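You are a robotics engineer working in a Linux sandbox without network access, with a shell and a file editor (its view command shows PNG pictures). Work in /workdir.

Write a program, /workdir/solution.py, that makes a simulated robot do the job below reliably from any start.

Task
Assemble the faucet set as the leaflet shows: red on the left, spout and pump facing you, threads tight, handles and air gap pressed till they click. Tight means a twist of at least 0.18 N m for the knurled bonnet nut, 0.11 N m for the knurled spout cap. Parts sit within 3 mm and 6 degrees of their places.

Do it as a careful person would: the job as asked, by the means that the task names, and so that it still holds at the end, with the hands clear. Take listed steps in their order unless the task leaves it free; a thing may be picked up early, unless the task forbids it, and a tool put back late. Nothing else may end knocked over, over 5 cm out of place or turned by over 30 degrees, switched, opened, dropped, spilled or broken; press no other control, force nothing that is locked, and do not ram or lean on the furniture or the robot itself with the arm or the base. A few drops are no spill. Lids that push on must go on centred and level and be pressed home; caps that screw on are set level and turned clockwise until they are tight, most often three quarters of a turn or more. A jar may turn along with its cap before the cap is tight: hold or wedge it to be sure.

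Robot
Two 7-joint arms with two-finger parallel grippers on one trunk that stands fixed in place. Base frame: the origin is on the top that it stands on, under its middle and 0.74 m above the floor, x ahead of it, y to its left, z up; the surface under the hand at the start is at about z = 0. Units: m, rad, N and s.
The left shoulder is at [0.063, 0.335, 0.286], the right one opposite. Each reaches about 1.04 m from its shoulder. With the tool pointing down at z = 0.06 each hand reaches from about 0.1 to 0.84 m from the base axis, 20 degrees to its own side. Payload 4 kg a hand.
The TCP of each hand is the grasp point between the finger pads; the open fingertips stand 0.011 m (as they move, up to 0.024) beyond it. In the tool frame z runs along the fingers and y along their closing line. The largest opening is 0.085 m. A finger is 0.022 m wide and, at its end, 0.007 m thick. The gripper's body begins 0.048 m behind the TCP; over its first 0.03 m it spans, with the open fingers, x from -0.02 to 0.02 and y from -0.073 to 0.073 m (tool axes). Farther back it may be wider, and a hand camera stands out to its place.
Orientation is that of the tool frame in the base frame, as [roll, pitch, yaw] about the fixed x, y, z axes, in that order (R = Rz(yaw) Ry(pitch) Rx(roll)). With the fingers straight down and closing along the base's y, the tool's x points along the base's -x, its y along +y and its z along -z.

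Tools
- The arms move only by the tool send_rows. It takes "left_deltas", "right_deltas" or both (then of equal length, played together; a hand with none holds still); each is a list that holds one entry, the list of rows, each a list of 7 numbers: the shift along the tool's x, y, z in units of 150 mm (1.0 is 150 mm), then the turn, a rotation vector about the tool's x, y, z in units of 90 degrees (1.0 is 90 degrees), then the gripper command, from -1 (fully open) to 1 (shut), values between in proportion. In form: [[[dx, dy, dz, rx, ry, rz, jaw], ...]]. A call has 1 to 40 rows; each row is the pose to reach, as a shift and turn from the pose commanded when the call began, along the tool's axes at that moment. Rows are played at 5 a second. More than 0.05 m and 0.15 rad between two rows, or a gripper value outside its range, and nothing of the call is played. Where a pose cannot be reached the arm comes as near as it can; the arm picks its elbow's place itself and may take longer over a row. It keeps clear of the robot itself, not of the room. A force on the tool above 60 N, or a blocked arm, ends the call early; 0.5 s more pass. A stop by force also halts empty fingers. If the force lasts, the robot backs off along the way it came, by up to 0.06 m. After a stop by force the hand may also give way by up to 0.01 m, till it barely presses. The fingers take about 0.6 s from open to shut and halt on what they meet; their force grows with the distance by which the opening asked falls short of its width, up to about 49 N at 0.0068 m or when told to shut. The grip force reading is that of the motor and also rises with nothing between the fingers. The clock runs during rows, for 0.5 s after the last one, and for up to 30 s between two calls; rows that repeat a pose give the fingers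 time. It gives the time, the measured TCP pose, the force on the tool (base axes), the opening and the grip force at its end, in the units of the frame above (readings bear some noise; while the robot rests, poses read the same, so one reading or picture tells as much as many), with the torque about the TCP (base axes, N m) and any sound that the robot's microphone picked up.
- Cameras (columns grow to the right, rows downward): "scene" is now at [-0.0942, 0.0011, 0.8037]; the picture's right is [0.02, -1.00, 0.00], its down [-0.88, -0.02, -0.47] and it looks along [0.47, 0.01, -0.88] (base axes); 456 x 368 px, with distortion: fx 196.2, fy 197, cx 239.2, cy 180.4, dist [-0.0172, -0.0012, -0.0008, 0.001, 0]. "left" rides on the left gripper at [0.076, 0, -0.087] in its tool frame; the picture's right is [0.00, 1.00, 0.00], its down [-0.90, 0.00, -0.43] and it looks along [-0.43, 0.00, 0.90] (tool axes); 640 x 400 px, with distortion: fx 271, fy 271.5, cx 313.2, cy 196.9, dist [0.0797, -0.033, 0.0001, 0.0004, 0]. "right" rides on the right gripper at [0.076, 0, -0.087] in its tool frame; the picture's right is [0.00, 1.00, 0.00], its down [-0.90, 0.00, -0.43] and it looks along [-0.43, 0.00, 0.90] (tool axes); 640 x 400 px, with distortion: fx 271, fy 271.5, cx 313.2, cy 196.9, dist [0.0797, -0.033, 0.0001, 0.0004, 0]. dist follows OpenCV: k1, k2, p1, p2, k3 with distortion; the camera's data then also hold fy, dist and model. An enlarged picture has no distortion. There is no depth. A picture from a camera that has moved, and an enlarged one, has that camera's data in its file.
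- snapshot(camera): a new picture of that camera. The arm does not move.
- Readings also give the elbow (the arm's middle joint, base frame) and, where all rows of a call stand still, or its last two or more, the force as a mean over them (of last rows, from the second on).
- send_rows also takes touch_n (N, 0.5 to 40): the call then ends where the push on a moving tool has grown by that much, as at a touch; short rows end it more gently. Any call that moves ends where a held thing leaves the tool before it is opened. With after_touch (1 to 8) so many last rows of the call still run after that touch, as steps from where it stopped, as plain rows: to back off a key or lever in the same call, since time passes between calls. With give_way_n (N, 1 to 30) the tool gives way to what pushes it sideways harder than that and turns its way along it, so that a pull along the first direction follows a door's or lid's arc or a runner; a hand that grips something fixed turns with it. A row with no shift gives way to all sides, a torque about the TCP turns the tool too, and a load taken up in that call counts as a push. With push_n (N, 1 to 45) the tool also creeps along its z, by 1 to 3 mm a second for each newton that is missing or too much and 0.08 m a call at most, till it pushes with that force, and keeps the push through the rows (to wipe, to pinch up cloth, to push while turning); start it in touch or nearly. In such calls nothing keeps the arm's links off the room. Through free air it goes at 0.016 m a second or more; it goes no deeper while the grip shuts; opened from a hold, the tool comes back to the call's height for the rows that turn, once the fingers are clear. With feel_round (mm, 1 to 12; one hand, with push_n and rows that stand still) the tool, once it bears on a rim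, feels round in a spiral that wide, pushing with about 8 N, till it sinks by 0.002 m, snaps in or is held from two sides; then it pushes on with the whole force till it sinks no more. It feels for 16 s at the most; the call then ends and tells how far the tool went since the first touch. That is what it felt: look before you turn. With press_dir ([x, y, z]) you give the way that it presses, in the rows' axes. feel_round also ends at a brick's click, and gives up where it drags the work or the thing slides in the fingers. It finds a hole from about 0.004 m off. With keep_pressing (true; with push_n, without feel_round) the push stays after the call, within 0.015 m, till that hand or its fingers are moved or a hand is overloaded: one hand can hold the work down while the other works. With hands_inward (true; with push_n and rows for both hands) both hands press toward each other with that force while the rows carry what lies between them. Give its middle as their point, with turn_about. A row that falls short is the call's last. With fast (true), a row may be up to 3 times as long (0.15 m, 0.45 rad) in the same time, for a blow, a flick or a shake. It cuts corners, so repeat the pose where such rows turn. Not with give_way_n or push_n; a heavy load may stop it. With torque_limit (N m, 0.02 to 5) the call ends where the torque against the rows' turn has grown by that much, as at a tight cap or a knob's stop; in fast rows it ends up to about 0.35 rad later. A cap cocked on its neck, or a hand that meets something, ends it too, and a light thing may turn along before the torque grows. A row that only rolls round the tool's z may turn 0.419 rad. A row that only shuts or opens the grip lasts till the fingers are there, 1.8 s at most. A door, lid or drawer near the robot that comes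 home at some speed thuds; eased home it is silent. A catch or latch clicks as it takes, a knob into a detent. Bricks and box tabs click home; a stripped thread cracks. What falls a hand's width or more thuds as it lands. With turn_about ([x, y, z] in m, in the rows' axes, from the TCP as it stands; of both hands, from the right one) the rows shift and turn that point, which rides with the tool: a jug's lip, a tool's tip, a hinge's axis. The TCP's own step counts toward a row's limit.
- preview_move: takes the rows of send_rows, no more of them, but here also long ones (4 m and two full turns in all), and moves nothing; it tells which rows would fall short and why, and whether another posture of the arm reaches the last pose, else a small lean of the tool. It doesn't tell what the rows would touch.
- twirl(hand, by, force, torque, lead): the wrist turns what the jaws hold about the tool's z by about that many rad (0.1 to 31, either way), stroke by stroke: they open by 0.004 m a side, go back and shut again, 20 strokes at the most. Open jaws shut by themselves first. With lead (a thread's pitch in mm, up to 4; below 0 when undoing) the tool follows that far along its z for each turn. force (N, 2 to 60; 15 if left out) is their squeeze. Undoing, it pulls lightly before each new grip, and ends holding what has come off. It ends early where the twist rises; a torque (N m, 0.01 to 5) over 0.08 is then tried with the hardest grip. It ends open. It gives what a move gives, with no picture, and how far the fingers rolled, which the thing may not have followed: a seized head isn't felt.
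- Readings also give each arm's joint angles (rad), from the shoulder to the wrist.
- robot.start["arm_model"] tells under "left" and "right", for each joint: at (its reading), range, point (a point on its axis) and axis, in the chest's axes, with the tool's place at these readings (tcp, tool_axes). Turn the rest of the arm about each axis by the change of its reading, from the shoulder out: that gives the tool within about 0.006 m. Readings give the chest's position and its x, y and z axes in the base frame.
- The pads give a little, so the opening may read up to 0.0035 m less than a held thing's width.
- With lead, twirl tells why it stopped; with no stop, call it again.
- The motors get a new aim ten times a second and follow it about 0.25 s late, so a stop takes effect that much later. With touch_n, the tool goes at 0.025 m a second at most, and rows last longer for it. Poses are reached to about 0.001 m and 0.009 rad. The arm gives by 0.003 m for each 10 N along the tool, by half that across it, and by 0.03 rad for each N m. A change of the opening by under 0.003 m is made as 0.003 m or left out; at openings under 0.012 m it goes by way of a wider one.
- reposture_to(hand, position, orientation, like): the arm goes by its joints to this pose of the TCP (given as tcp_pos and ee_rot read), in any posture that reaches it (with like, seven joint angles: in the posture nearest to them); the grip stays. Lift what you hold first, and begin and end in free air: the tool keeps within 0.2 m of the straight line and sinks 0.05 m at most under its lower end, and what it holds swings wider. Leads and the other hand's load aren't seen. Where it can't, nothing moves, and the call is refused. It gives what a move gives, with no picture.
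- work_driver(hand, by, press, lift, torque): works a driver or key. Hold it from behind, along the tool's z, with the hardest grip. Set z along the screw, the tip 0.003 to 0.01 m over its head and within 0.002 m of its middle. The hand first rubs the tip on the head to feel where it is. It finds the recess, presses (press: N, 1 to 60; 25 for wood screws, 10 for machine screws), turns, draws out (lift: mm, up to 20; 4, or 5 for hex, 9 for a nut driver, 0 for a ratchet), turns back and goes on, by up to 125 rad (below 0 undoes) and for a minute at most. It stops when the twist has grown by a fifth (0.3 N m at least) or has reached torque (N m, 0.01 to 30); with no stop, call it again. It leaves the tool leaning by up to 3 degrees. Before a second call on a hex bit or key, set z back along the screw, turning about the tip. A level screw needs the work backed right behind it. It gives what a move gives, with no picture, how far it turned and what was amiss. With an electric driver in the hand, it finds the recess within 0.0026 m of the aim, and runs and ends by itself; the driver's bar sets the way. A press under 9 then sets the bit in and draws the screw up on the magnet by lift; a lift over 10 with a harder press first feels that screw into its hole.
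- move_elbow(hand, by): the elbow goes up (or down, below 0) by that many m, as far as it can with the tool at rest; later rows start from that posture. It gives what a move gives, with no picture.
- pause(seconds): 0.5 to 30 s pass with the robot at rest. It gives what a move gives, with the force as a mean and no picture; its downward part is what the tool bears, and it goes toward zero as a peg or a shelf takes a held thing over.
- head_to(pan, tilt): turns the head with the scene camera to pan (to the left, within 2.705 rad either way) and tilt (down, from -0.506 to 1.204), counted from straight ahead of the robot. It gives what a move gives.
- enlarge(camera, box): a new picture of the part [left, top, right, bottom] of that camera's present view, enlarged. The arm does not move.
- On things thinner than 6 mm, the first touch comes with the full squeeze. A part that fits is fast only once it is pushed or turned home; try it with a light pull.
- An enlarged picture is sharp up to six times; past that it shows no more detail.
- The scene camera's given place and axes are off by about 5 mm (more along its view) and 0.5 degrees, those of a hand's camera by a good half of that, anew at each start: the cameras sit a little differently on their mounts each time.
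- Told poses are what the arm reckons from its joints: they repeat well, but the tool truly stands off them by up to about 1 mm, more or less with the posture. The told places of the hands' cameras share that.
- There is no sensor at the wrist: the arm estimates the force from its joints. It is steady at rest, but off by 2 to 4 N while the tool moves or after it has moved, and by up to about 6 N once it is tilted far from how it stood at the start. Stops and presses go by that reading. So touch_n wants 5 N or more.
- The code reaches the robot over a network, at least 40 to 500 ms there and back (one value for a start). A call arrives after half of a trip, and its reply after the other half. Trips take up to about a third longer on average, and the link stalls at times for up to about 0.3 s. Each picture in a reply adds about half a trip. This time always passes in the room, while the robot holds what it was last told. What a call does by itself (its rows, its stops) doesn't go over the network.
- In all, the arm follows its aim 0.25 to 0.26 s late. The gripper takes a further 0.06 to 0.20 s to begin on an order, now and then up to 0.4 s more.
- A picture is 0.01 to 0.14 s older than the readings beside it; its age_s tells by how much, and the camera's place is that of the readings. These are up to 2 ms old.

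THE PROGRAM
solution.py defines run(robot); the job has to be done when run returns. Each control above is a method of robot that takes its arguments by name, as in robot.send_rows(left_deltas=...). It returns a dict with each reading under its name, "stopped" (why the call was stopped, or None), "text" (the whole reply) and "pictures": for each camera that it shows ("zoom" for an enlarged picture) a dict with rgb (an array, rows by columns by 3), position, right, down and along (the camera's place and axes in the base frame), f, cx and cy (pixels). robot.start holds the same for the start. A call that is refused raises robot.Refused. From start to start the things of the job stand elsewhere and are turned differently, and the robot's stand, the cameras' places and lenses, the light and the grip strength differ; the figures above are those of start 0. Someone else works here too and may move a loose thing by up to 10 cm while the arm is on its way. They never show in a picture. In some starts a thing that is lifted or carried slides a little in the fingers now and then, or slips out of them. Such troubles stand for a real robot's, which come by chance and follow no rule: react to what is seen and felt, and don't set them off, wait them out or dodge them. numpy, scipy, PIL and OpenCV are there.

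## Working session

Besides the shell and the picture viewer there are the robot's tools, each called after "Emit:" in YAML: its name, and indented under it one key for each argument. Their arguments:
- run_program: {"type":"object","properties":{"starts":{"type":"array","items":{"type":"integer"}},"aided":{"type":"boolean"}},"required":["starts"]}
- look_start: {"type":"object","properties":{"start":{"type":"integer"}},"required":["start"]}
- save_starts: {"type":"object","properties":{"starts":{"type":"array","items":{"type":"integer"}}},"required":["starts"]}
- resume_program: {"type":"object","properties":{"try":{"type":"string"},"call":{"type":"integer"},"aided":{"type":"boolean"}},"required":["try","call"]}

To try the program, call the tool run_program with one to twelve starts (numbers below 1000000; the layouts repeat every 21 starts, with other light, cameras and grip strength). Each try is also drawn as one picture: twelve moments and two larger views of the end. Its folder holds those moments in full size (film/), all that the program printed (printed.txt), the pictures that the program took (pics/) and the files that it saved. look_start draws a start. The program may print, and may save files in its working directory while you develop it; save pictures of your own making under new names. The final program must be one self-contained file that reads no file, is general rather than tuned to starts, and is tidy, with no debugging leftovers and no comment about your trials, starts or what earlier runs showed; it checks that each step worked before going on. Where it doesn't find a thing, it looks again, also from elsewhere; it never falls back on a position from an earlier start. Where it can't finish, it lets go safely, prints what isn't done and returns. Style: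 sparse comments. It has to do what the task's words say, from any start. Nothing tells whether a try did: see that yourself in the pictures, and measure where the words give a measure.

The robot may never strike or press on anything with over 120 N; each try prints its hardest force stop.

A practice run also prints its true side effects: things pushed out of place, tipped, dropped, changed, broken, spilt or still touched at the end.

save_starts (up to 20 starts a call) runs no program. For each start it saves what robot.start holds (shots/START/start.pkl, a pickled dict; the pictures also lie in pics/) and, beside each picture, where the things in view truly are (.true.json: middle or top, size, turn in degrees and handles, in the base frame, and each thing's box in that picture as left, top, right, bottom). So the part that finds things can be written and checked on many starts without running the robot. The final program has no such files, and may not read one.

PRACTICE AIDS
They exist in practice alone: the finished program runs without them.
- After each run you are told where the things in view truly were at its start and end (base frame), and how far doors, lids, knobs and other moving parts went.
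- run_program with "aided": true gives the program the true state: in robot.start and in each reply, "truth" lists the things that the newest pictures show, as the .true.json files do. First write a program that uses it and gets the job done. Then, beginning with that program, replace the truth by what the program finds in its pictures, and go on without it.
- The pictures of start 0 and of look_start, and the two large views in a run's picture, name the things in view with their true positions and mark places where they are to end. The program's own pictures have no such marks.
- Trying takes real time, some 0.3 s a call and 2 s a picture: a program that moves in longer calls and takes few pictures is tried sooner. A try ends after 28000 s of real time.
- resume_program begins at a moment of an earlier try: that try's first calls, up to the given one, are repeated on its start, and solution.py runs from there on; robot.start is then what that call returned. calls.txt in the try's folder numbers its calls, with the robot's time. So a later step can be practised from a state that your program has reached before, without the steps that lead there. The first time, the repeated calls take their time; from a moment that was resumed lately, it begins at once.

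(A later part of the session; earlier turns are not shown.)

Emit:
run_program:
  starts: [64,67,68,74,75,76,78,82,83,69,73,77]
  aided: true

```text
start 64: the program ran to its end; ended at 1589 s after 822 calls; force stops 0; side effects: none; picture: runs/016_start64/film.png
truly, at the start (base frame, m): hot cartridge middle [0.414, 0.336, 0.032], turned -65.0 degrees; cold cartridge middle [0.268, -0.172, 0.032], turned -87.0 degrees; deck plate middle [0.157, 0.154, 0.01], turned -103.0 degrees; swivel spout middle [0.436, -0.385, 0.056], turned -90.0 degrees; soap pump collar middle [0.584, 0.285, 0.018], turned -73.0 degrees; soap pump middle [0.47, 0.385, 0.058], turned -90.0 degrees; knurled bonnet nut middle [0.239, 0.414, 0.009], turned 8.0 degrees; hot faucet handle middle [0.504, 0.2, 0.034], turned 112.0 degrees; knurled bonnet nut middle [0.196, -0.319, 0.009], turned 86.0 degrees; cold faucet handle middle [0.468, -0.067, 0.034], turned 132.0 degrees; knurled spout cap middle [0.326, -0.494, 0.012], turned 78.0 degrees; air gap cap middle [0.57, 0.409, 0.009], turned 177.0 degrees; air gap cover middle [0.405, -0.305, 0.023], turned -61.0 degrees; leaflet middle [0.682, -0.03, 0.133], turned -95.0 degrees
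truly, at the end (base frame, m): hot cartridge middle [0.366, 0.1, 0.126], turned 41.0 degrees; cold cartridge middle [0.365, -0.1, 0.126], turned 94.0 degrees; deck plate middle [0.366, -0.001, 0.094], turned 90.0 degrees; swivel spout middle [0.283, 0.001, 0.151], turned -91.0 degrees; soap pump collar middle [0.364, 0.177, 0.084], turned -34.0 degrees; soap pump middle [0.334, 0.177, 0.082], turned -90.0 degrees; knurled bonnet nut middle [0.365, 0.1, 0.12], turned -18.0 degrees; hot faucet handle middle [0.366, 0.1, 0.139], turned 180.0 degrees; cold faucet handle middle [0.365, -0.1, 0.139], turned 90.0 degrees; knurled spout cap middle [0.365, 0.0, 0.181], turned -144.0 degrees; air gap cap middle [0.365, -0.178, 0.115], turned 27.0 degrees; air gap cover middle [0.365, -0.178, 0.111], turned 74.0 degrees
real 1435 sim 1589 []

start 67: the program ran to its end; ended at 1655 s after 972 calls; force stops 0; side effects: none; picture: runs/016_start67/film.png
truly, at the start (base frame, m): hot cartridge middle [0.418, 0.287, 0.032], turned 19.0 degrees; cold cartridge middle [0.156, -0.345, 0.032], turned 144.0 degrees; deck plate middle [0.226, -0.014, 0.01], turned -77.0 degrees; swivel spout middle [0.436, -0.385, 0.056], turned -90.0 degrees; soap pump collar middle [0.176, 0.248, 0.018], turned 154.0 degrees; soap pump middle [0.47, 0.385, 0.058], turned -90.0 degrees; knurled bonnet nut middle [0.174, 0.165, 0.009], turned 0.0 degrees; hot faucet handle middle [0.504, 0.148, 0.034], turned -13.0 degrees; knurled bonnet nut middle [0.082, -0.133, 0.009], turned 42.0 degrees; cold faucet handle middle [0.485, -0.278, 0.034], turned -19.0 degrees; knurled spout cap middle [0.468, -0.467, 0.012], turned -160.0 degrees; air gap cap middle [0.232, 0.323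, 0.009], turned -75.0 degrees; air gap cover middle [0.205, -0.522, 0.023], turned -53.0 degrees
truly, at the end (base frame, m): hot cartridge middle [0.366, 0.1, 0.126], turned 21.0 degrees; deck plate middle [0.366, 0.0, 0.094], turned 91.0 degrees; swivel spout middle [0.283, 0.0, 0.151], turned -90.0 degrees; soap pump collar middle [0.366, 0.179, 0.084], turned -12.0 degrees; soap pump middle [0.335, 0.179, 0.082], turned -90.0 degrees; knurled bonnet nut middle [0.365, -0.1, 0.12], turned 26.0 degrees; hot faucet handle middle [0.366, 0.1, 0.139], turned 90.0 degrees; cold faucet handle middle [0.365, -0.1, 0.139], turned 0.0 degrees; knurled spout cap middle [0.365, 0.0, 0.181], turned 69.0 degrees; air gap cap middle [0.365, -0.178, 0.115], turned 56.0 degrees; air gap cover middle [0.365, -0.178, 0.111], turned 67.0 degrees
hot cartridge: it slipped out of the fingers
deck plate: it cannot be put there as it sits in the fingers
deck plate: it slipped out of the fingers
spout cap: the arm did not get there
hot handle: the arm did not get there
real 1571 sim 1655 []

start 68: the program ran to its end; ended at 1934 s after 1323 calls; force stops 0; side effects: none; picture: runs/016_start68/film.png
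truly, at the start (base frame, m): hot cartridge middle [0.237, 0.459, 0.032], turned -44.0 degrees; cold cartridge middle [0.182, -0.407, 0.032], turned -2.0 degrees; deck plate middle [0.206, -0.125, 0.01], turned -68.0 degrees; swivel spout middle [0.436, -0.485, 0.056], turned -90.0 degrees; soap pump collar middle [0.242, 0.393, 0.018], turned 33.0 degrees; soap pump middle [0.502, 0.11, 0.009], turned -91.0 degrees; knurled bonnet nut middle [0.147, 0.25, 0.009], turned 42.0 degrees; hot faucet handle middle [0.407, 0.179, 0.034], turned -102.0 degrees; knurled bonnet nut middle [0.494, -0.08, 0.009], turned -52.0 degrees; cold faucet handle middle [0.49, -0.312, 0.034], turned 7.0 degrees; knurled spout cap middle [0.47, -0.578, 0.012], turned 96.0 degrees; air gap cap middle [0.247, 0.097, 0.009], turned 167.0 degrees; air gap cover middle [0.264, -0.296, 0.023], turned -173.0 degrees; leaflet middle [0.647, -0.11, 0.133], turned -91.0 degrees
truly, at the end (base frame, m): deck plate middle [0.366, -0.1, 0.094], turned -90.0 degrees; swivel spout middle [0.283, -0.1, 0.151], turned -90.0 degrees; soap pump collar middle [0.366, 0.079, 0.084], turned 99.0 degrees; soap pump middle [0.335, 0.08, 0.082], turned -91.0 degrees; hot faucet handle middle [0.365, 0.0, 0.139], turned 90.0 degrees; knurled bonnet nut middle [0.365, 0.0, 0.12], turned 121.0 degrees; cold faucet handle middle [0.366, -0.2, 0.139], turned 90.0 degrees; knurled spout cap middle [0.365, -0.1, 0.181], turned 28.0 degrees; air gap cover middle [0.365, -0.278, 0.111], turned -84.0 degrees
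spout cap: the arm did not get there
spout cap: the arm did not get there
spout cap: the arm did not get there
spout cap: there is no way to take it
air gap cover: the arm did not get there
air gap cover: the arm did not get there
real 1938 sim 1934 []

start 74: the program ran to its end; ended at 2187 s after 1209 calls; force stops 0; side effects: none; picture: runs/016_start74/film.png
truly, at the start (base frame, m): hot cartridge middle [0.351, 0.457, 0.032], turned 14.0 degrees; cold cartridge middle [0.489, -0.12, 0.032], turned -169.0 degrees; deck plate middle [0.198, -0.033, 0.01], turned -84.0 degrees; swivel spout middle [0.436, -0.385, 0.056], turned -90.0 degrees; soap pump collar middle [0.218, 0.271, 0.018], turned -103.0 degrees; soap pump middle [0.51, 0.357, 0.009], turned 13.0 degrees; knurled bonnet nut middle [0.634, 0.283, 0.009], turned -31.0 degrees; hot faucet handle middle [0.502, 0.114, 0.034], turned 67.0 degrees; cold faucet handle middle [0.41, -0.306, 0.034], turned -2.0 degrees; knurled spout cap middle [0.614, -0.346, 0.012], turned 68.0 degrees; air gap cap middle [0.148, 0.169, 0.009], turned 36.0 degrees; air gap cover middle [0.326, -0.492, 0.023], turned -62.0 degrees; leaflet middle [0.688, 0.005, 0.133], turned -90.0 degrees
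truly, at the end (base frame, m): hot cartridge middle [0.365, 0.1, 0.126], turned -76.0 degrees; cold cartridge middle [0.365, -0.1, 0.126], turned -139.0 degrees; deck plate middle [0.366, -0.001, 0.094], turned -90.0 degrees; swivel spout middle [0.282, 0.0, 0.151], turned -90.0 degrees; soap pump collar middle [0.218, 0.271, 0.018], turned -103.0 degrees; soap pump middle [0.51, 0.357, 0.009], turned 13.0 degrees; knurled bonnet nut middle [0.365, -0.1, 0.12], turned -125.0 degrees; hot faucet handle middle [0.502, 0.114, 0.034], turned 67.0 degrees; knurled bonnet nut middle [0.365, 0.1, 0.12], turned -142.0 degrees; cold faucet handle middle [0.41, -0.306, 0.034], turned -2.0 degrees; knurled spout cap middle [0.614, -0.346, 0.012], turned 68.0 degrees; air gap cap middle [0.148, 0.169, 0.009], turned 36.0 degrees; air gap cover middle [0.326, -0.492, 0.023], turned -62.0 degrees
deck plate: the fingers met something on the way down
cold bonnet nut: it slipped out of the fingers
spout cap: there is no way to take it
spout cap: the fingers did not get it
spout cap: there is no way to take it
spout cap: there is no way to take it
spout cap: there is no way to take it
spout cap: the fingers did not get it
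spout cap: there is no way to take it
spout cap: the arm did not get there
spout cap: the arm did not get there
Not done, since it gave up on the spout cap: spout cap, hot handle, cold handle, air gap cap, pump collar, air gap cover, soap pump, last look
real 2046 sim 2187 ['spout cap', 'hot handle', 'cold handle', 'air gap cap', 'pump collar', 'air gap cover', 'soap pump']

start 75: the program ran to its end; ended at 1714 s after 1259 calls; force stops 0; side effects: none; picture: runs/016_start75/film.png
truly, at the start (base frame, m): hot cartridge middle [0.482, 0.438, 0.032], turned -28.0 degrees; cold cartridge middle [0.635, -0.212, 0.032], turned 138.0 degrees; deck plate middle [0.203, 0.156, 0.01], turned 114.0 degrees; swivel spout middle [0.436, -0.385, 0.056], turned -90.0 degrees; soap pump collar middle [0.564, 0.464, 0.018], turned 52.0 degrees; soap pump middle [0.47, 0.385, 0.058], turned -90.0 degrees; knurled bonnet nut middle [0.225, 0.47, 0.009], turned 67.0 degrees; hot faucet handle middle [0.462, 0.249, 0.034], turned 34.0 degrees; knurled bonnet nut middle [0.165, -0.234, 0.009], turned 135.0 degrees; cold faucet handle middle [0.449, -0.271, 0.034], turned 40.0 degrees; knurled spout cap middle [0.391, -0.555, 0.012], turned -173.0 degrees; air gap cap middle [0.631, 0.364, 0.009], turned 38.0 degrees; air gap cover middle [0.207, -0.401, 0.023], turned 167.0 degrees
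truly, at the end (base frame, m): hot cartridge middle [0.366, 0.1, 0.126], turned -148.0 degrees; cold cartridge middle [0.365, -0.1, 0.126], turned -132.0 degrees; deck plate middle [0.364, 0.0, 0.094], turned 90.0 degrees; swivel spout middle [0.282, 0.0, 0.151], turned -90.0 degrees; soap pump collar middle [0.564, 0.464, 0.018], turned 52.0 degrees; soap pump middle [0.47, 0.385, 0.058], turned -90.0 degrees; knurled bonnet nut middle [0.365, 0.1, 0.12], turned -25.0 degrees; hot faucet handle middle [0.462, 0.249, 0.034], turned 34.0 degrees; knurled bonnet nut middle [0.365, -0.1, 0.12], turned -25.0 degrees; cold faucet handle middle [0.449, -0.271, 0.034], turned 40.0 degrees; knurled spout cap middle [0.391, -0.555, 0.012], turned -173.0 degrees; air gap cap middle [0.631, 0.364, 0.009], turned 38.0 degrees; air gap cover middle [0.207, -0.401, 0.023], turned 167.0 degrees
spout cap: the arm did not get there
spout cap: the fingers did not get it
spout cap: the fingers did not get it
spout cap: the arm did not get there
spout cap: the arm did not get there
spout cap: there is no way to take it
spout cap: there is no way to take it
spout cap: the arm did not get there
spout cap: there is no way to take it
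Not done, since it gave up on the spout cap: spout cap, hot handle, cold handle, air gap cap, pump collar, air gap cover, soap pump, last look
real 1794 sim 1714 ['spout cap', 'hot handle', 'cold handle', 'air gap cap', 'pump collar', 'air gap cover', 'soap pump']

start 76: the program ran to its end; ended at 1314 s after 860 calls; force stops 0; side effects: none; picture: runs/016_start76/film.png
truly, at the start (base frame, m): hot cartridge middle [0.434, 0.319, 0.032], turned -176.0 degrees; cold cartridge middle [0.505, -0.034, 0.032], turned 70.0 degrees; deck plate middle [0.217, 0.087, 0.01], turned -100.0 degrees; swivel spout middle [0.436, -0.385, 0.056], turned -90.0 degrees; soap pump collar middle [0.187, 0.341, 0.018], turned -111.0 degrees; soap pump middle [0.486, 0.417, 0.009], turned -154.0 degrees; knurled bonnet nut middle [0.334, 0.554, 0.009], turned -149.0 degrees; hot faucet handle middle [0.492, 0.224, 0.034], turned -96.0 degrees; knurled bonnet nut middle [0.647, -0.402, 0.009], turned -26.0 degrees; cold faucet handle middle [0.482, -0.178, 0.034], turned -87.0 degrees; knurled spout cap middle [0.414, -0.519, 0.012], turned 179.0 degrees; air gap cap middle [0.476, 0.09, 0.009], turned -85.0 degrees; air gap cover middle [0.157, -0.251, 0.023], turned -2.0 degrees
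truly, at the end (base frame, m): hot cartridge middle [0.365, 0.1, 0.126], turned 5.0 degrees; cold cartridge middle [0.365, -0.101, 0.126], turned -155.0 degrees; deck plate middle [0.366, 0.0, 0.094], turned 90.0 degrees; swivel spout middle [0.283, 0.0, 0.151], turned -90.0 degrees; soap pump collar middle [0.366, 0.177, 0.084], turned -49.0 degrees; soap pump middle [0.335, 0.177, 0.082], turned -91.0 degrees; knurled bonnet nut middle [0.365, 0.1, 0.12], turned -67.0 degrees; hot faucet handle middle [0.365, 0.1, 0.139], turned 180.0 degrees; knurled bonnet nut middle [0.365, -0.1, 0.12], turned 21.0 degrees; cold faucet handle middle [0.365, -0.101, 0.139], turned 0.0 degrees; knurled spout cap middle [0.365, 0.0, 0.181], turned -54.0 degrees; air gap cap middle [0.365, -0.178, 0.115], turned -10.0 degrees; air gap cover middle [0.365, -0.178, 0.111], turned -121.0 degrees
air gap cover: the arm did not get there
real 1289 sim 1314 []

start 78: the program ran to its end; ended at 1702 s after 908 calls; force stops 0; side effects: none; picture: runs/016_start78/film.png
truly, at the start (base frame, m): hot cartridge middle [0.468, -0.199, 0.032], turned -37.0 degrees; cold cartridge middle [0.173, -0.307, 0.032], turned -95.0 degrees; deck plate middle [0.13, -0.168, 0.01], turned 37.0 degrees; swivel spout middle [0.436, -0.585, 0.056], turned -90.0 degrees; soap pump collar middle [0.338, 0.322, 0.018], turned -134.0 degrees; soap pump middle [0.483, 0.241, 0.009], turned 91.0 degrees; knurled bonnet nut middle [0.452, 0.143, 0.009], turned -120.0 degrees; hot faucet handle middle [0.439, 0.061, 0.034], turned -99.0 degrees; knurled bonnet nut middle [0.355, -0.686, 0.009], turned 50.0 degrees; cold faucet handle middle [0.478, -0.461, 0.034], turned -94.0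 degrees; knurled spout cap middle [0.626, -0.477, 0.012], turned 4.0 degrees; air gap cap middle [0.195, 0.041, 0.009], turned 109.0 degrees; air gap cover middle [0.38, -0.49, 0.023], turned -30.0 degrees; leaflet middle [0.652, -0.142, 0.133], turned -93.0 degrees
truly, at the end (base frame, m): hot cartridge middle [0.365, -0.099, 0.126], turned -49.0 degrees; cold cartridge middle [0.365, -0.3, 0.126], turned -35.0 degrees; deck plate middle [0.365, -0.201, 0.094], turned 90.0 degrees; swivel spout middle [0.282, -0.2, 0.151], turned -90.0 degrees; soap pump collar middle [0.338, 0.322, 0.018], turned -134.0 degrees; soap pump middle [0.483, 0.241, 0.009], turned 91.0 degrees; knurled bonnet nut middle [0.365, -0.3, 0.12], turned -146.0 degrees; hot faucet handle middle [0.439, 0.061, 0.034], turned -99.0 degrees; knurled bonnet nut middle [0.365, -0.1, 0.12], turned 12.0 degrees; cold faucet handle middle [0.478, -0.461, 0.034], turned -94.0 degrees; knurled spout cap middle [0.579, -0.3, 0.015], turned 30.0 degrees; air gap cap middle [0.195, 0.041, 0.009], turned 109.0 degrees; air gap cover middle [0.38, -0.49, 0.023], turned -30.0 degrees
deck plate: it slipped out of the fingers
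spout cap: it slipped out of the fingers
spout cap: there is no way to take it
spout cap: there is no way to take it
spout cap: there is no way to take it
spout cap: there is no way to take it
spout cap: the fingers did not get it
spout cap: the fingers did not get it
spout cap: the fingers did not get it
spout cap: the arm did not get there
Not done, since it gave up on the spout cap: spout cap, hot handle, cold handle, air gap cap, pump collar, air gap cover, soap pump, last look
real 1698 sim 1702 ['spout cap', 'hot handle', 'cold handle', 'air gap cap', 'pump collar', 'air gap cover', 'soap pump']

start 82: the program ran to its end; ended at 1270 s after 757 calls; force stops 0; side effects: none; picture: runs/016_start82/film.png
truly, at the start (base frame, m): hot cartridge middle [0.244, 0.072, 0.032], turned -154.0 degrees; cold cartridge middle [0.464, -0.107, 0.032], turned -31.0 degrees; deck plate middle [0.147, -0.092, 0.01], turned 61.0 degrees; swivel spout middle [0.436, -0.485, 0.056], turned -90.0 degrees; soap pump collar middle [0.471, -0.039, 0.018], turned 139.0 degrees; soap pump middle [0.509, 0.355, 0.009], turned 173.0 degrees; knurled bonnet nut middle [0.562, 0.336, 0.009], turned 122.0 degrees; hot faucet handle middle [0.49, 0.148, 0.034], turned -120.0 degrees; cold faucet handle middle [0.426, -0.415, 0.034], turned -77.0 degrees; knurled spout cap middle [0.38, -0.668, 0.012], turned 49.0 degrees; air gap cap middle [0.284, 0.298, 0.009], turned -145.0 degrees; air gap cover middle [0.186, -0.332, 0.023], turned -17.0 degrees; cabinet screw box middle [0.52, -0.66, 0.038], turned -6.0 degrees; silicone tube middle [0.72, -0.68, 0.145], turned -90.0 degrees
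truly, at the end (base frame, m): hot cartridge middle [0.366, 0.0, 0.126], turned 176.0 degrees; cold cartridge middle [0.366, -0.2, 0.126], turned -1.0 degrees; deck plate middle [0.366, -0.101, 0.094], turned -90.0 degrees; swivel spout middle [0.283, -0.1, 0.151], turned -90.0 degrees; soap pump collar middle [0.365, 0.077, 0.084], turned 52.0 degrees; soap pump middle [0.334, 0.078, 0.082], turned -90.0 degrees; knurled bonnet nut middle [0.365, 0.0, 0.12], turned -116.0 degrees; hot faucet handle middle [0.366, 0.0, 0.139], turned -180.0 degrees; cold faucet handle middle [0.366, -0.2, 0.139], turned -180.0 degrees; knurled spout cap middle [0.365, -0.1, 0.181], turned -47.0 degrees; air gap cap middle [0.365, -0.278, 0.116], turned 18.0 degrees; air gap cover middle [0.365, -0.278, 0.111], turned -91.0 degrees
air gap cap: it cannot be made out in the fingers
real 1205 sim 1270 []

start 83: the program ran to its end; ended at 2986 s after 1706 calls; force stops 0; side effects: none; picture: runs/016_start83/film.png
truly, at the start (base frame, m): hot cartridge middle [0.502, 0.518, 0.032], turned 159.0 degrees; cold cartridge middle [0.244, -0.309, 0.032], turned 177.0 degrees; deck plate middle [0.2, -0.055, 0.01], turned 92.0 degrees; swivel spout middle [0.436, -0.335, 0.056], turned -90.0 degrees; soap pump collar middle [0.195, 0.539, 0.018], turned 157.0 degrees; soap pump middle [0.48, 0.445, 0.009], turned -113.0 degrees; knurled bonnet nut middle [0.65, 0.393, 0.009], turned -57.0 degrees; hot faucet handle middle [0.471, 0.285, 0.034], turned 129.0 degrees; knurled bonnet nut middle [0.355, -0.467, 0.009], turned 180.0 degrees; cold faucet handle middle [0.619, -0.199, 0.034], turned -103.0 degrees; knurled spout cap middle [0.22, -0.247, 0.012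], turned 137.0 degrees; air gap cap middle [0.279, 0.42, 0.009], turned 92.0 degrees; air gap cover middle [0.476, -0.235, 0.023], turned -129.0 degrees
truly, at the end (base frame, m): hot cartridge middle [0.365, 0.15, 0.126], turned 143.0 degrees; cold cartridge middle [0.365, -0.05, 0.126], turned 176.0 degrees; deck plate middle [0.366, 0.051, 0.094], turned 90.0 degrees; swivel spout middle [0.283, 0.05, 0.151], turned -90.0 degrees; soap pump collar middle [0.366, 0.228, 0.084], turned 174.0 degrees; soap pump middle [0.336, 0.229, 0.082], turned -92.0 degrees; knurled bonnet nut middle [0.365, -0.05, 0.12], turned -89.0 degrees; hot faucet handle middle [0.365, 0.15, 0.139], turned 0.0 degrees; cold faucet handle middle [0.365, -0.05, 0.139], turned 90.0 degrees; knurled spout cap middle [0.365, 0.05, 0.181], turned -126.0 degrees; air gap cap middle [0.365, -0.128, 0.115], turned -43.0 degrees; air gap cover middle [0.365, -0.128, 0.111], turned 66.0 degrees
hot bonnet nut: the arm did not get there
hot bonnet nut: it cannot be made out in the fingers
hot bonnet nut: it slipped out of the fingers
spout cap: there is no way to take it
spout cap: there is no way to take it
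spout cap: the arm did not get there
real 2739 sim 2986 []

start 69: the program ran to its end; ended at 877 s after 660 calls; force stops 0; side effects: none; picture: runs/016_start69/film.png
truly, at the start (base frame, m): hot cartridge middle [0.29, 0.447, 0.032], turned 19.0 degrees; cold cartridge middle [0.457, -0.101, 0.032], turned 113.0 degrees; deck plate middle [0.456, 0.103, 0.01], turned -88.0 degrees; swivel spout middle [0.436, -0.335, 0.056], turned -90.0 degrees; soap pump collar middle [0.202, 0.206, 0.018], turned 27.0 degrees; soap pump middle [0.505, 0.487, 0.009], turned 64.0 degrees; knurled bonnet nut middle [0.197, 0.282, 0.009], turned -115.0 degrees; hot faucet handle middle [0.472, 0.317, 0.034], turned 90.0 degrees; knurled bonnet nut middle [0.275, -0.405, 0.009], turned -114.0 degrees; cold faucet handle middle [0.435, -0.218, 0.034], turned 106.0 degrees; knurled spout cap middle [0.178, -0.391, 0.012], turned -168.0 degrees; air gap cap middle [0.396, 0.555, 0.009], turned -21.0 degrees; air gap cover middle [0.239, -0.289, 0.023], turned 123.0 degrees; leaflet middle [0.607, -0.004, 0.133], turned -91.0 degrees
truly, at the end (base frame, m): hot cartridge middle [0.365, 0.15, 0.126], turned -41.0 degrees; cold cartridge middle [0.364, -0.05, 0.126], turned 159.0 degrees; deck plate middle [0.456, 0.103, 0.01], turned -88.0 degrees; swivel spout middle [0.436, -0.335, 0.056], turned -90.0 degrees; soap pump collar middle [0.202, 0.206, 0.018], turned 27.0 degrees; soap pump middle [0.505, 0.487, 0.009], turned 64.0 degrees; knurled bonnet nut middle [0.197, 0.282, 0.009], turned -115.0 degrees; hot faucet handle middle [0.624, 0.335, 0.034], turned -90.0 degrees; knurled bonnet nut middle [0.275, -0.405, 0.009], turned -114.0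 degrees; cold faucet handle middle [0.435, -0.218, 0.034], turned 106.0 degrees; knurled spout cap middle [0.178, -0.391, 0.012], turned -168.0 degrees; air gap cap middle [0.396, 0.555, 0.009], turned -21.0 degrees; air gap cover middle [0.239, -0.289, 0.023], turned 123.0 degrees
deck plate: there is no way to take it
deck plate: there is no way to take it
deck plate: there is no way to take it
deck plate: there is no way to take it
deck plate: there is no way to take it
deck plate: there is no way to take it
deck plate: there is no way to take it
deck plate: there is no way to take it
deck plate: there is no way to take it
Not done, since it gave up on the deck plate: deck plate, hot bonnet nut, cold bonnet nut, spout, spout cap, hot handle, cold handle, air gap cap, pump collar, air gap cover, soap pump, last look
real 944 sim 876 ['deck plate', 'hot bonnet nut', 'cold bonnet nut', 'spout', 'spout cap', 'hot handle', 'cold handle', 'air gap cap', 'pump collar', 'air gap cover', 'soap pump']

start 73: the program ran to its end; ended at 3416 s after 1728 calls; force stops 0; side effects: none; picture: runs/016_start73/film.png
truly, at the start (base frame, m): hot cartridge middle [0.225, 0.331, 0.032], turned 32.0 degrees; cold cartridge middle [0.221, -0.34, 0.032], turned -45.0 degrees; deck plate middle [0.23, -0.04, 0.01], turned 51.0 degrees; swivel spout middle [0.436, -0.385, 0.056], turned -90.0 degrees; soap pump collar middle [0.355, 0.502, 0.018], turned -10.0 degrees; soap pump middle [0.479, 0.538, 0.009], turned -90.0 degrees; knurled bonnet nut middle [0.097, 0.16, 0.009], turned 136.0 degrees; hot faucet handle middle [0.587, 0.313, 0.034], turned -121.0 degrees; knurled bonnet nut middle [0.225, -0.262, 0.009], turned 122.0 degrees; cold faucet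 handle middle [0.446, -0.263, 0.034], turned -176.0 degrees; knurled spout cap middle [0.59, -0.28, 0.012], turned 60.0 degrees; air gap cap middle [0.609, 0.464, 0.009], turned -51.0 degrees; air gap cover middle [0.358, -0.522, 0.023], turned 89.0 degrees
truly, at the end (base frame, m): hot cartridge middle [0.365, 0.1, 0.126], turned 121.0 degrees; cold cartridge middle [0.365, -0.1, 0.126], turned -49.0 degrees; deck plate middle [0.366, -0.001, 0.094], turned 90.0 degrees; swivel spout middle [0.283, 0.001, 0.151], turned -91.0 degrees; soap pump collar middle [0.401, -0.216, 0.018], turned 133.0 degrees; soap pump middle [0.392, 0.182, 0.05], turned 104.0 degrees; hot faucet handle middle [0.365, 0.1, 0.139], turned -90.0 degrees; knurled bonnet nut middle [0.365, 0.1, 0.12], turned 33.0 degrees; cold faucet handle middle [0.365, -0.1, 0.139], turned 0.0 degrees; knurled spout cap middle [0.365, 0.0, 0.181], turned 127.0 degrees; air gap cap middle [0.365, -0.178, 0.115], turned 9.0 degrees; air gap cover middle [0.365, -0.178, 0.111], turned -29.0 degrees
cold cartridge: it slipped out of the fingers
cold cartridge: the arm did not get there
soap pump: it does not sit right
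soap pump: the fingers did not get it
soap pump: it does not sit right
soap pump: the fingers did not get it
soap pump: the fingers did not get it
soap pump: there is no way to take it
soap pump: there is no way to take it
soap pump: there is no way to take it
soap pump: the arm did not get there
Not done, since it gave up on the soap pump: soap pump, last look
real 3141 sim 3416 ['soap pump']

start 77: the program ran to its end; ended at 1265 s after 850 calls; force stops 0; side effects: none; picture: runs/016_start77/film.png
truly, at the start (base frame, m): hot cartridge middle [0.19, 0.592, 0.032], turned 143.0 degrees; cold cartridge middle [0.328, -0.341, 0.032], turned 170.0 degrees; deck plate middle [0.121, 0.107, 0.01], turned -98.0 degrees; swivel spout middle [0.386, -0.185, 0.056], turned -90.0 degrees; soap pump collar middle [0.497, 0.613, 0.018], turned -54.0 degrees; soap pump middle [0.463, 0.516, 0.009], turned 92.0 degrees; knurled bonnet nut middle [0.285, 0.679, 0.009], turned 72.0 degrees; hot faucet handle middle [0.43, 0.411, 0.034], turned 127.0 degrees; knurled bonnet nut middle [0.24, -0.356, 0.009], turned 135.0 degrees; cold faucet handle middle [0.43, -0.058, 0.034], turned -26.0 degrees; knurled spout cap middle [0.153, -0.103, 0.012], turned 145.0 degrees; air gap cap middle [0.152, 0.339, 0.009], turned -169.0 degrees; air gap cover middle [0.613, -0.047, 0.023], turned 3.0 degrees; leaflet middle [0.603, 0.22, 0.133], turned -92.0 degrees
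truly, at the end (base frame, m): hot cartridge middle [0.315, 0.3, 0.126], turned 64.0 degrees; deck plate middle [0.316, 0.201, 0.094], turned -90.0 degrees; swivel spout middle [0.233, 0.2, 0.151], turned -90.0 degrees; soap pump collar middle [0.497, 0.613, 0.018], turned -54.0 degrees; soap pump middle [0.463, 0.516, 0.009], turned 92.0 degrees; knurled bonnet nut middle [0.315, 0.1, 0.12], turned 1.0 degrees; hot faucet handle middle [0.315, 0.3, 0.139], turned 0.0 degrees; cold faucet handle middle [0.315, 0.1, 0.139], turned 90.0 degrees; knurled spout cap middle [0.315, 0.2, 0.181], turned 133.0 degrees; air gap cap middle [0.244, -0.235, 0.009], turned 148.0 degrees; air gap cover middle [0.613, -0.047, 0.023], turned 3.0 degrees
hot bonnet nut: the fingers did not get it
air gap cap: the arm did not get there
air gap cap: the arm did not get there
air gap cap: the arm did not get there
air gap cap: the arm did not get there
air gap cap: the arm did not get there
air gap cap: the arm did not get there
air gap cap: the arm did not get there
air gap cap: the arm did not get there
air gap cap: the arm did not get there
Not done, since it gave up on the air gap cap: air gap cap, pump collar, air gap cover, soap pump, last look
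real 1413 sim 1265 ['air gap cap', 'pump collar', 'air gap cover', 'soap pump']
```

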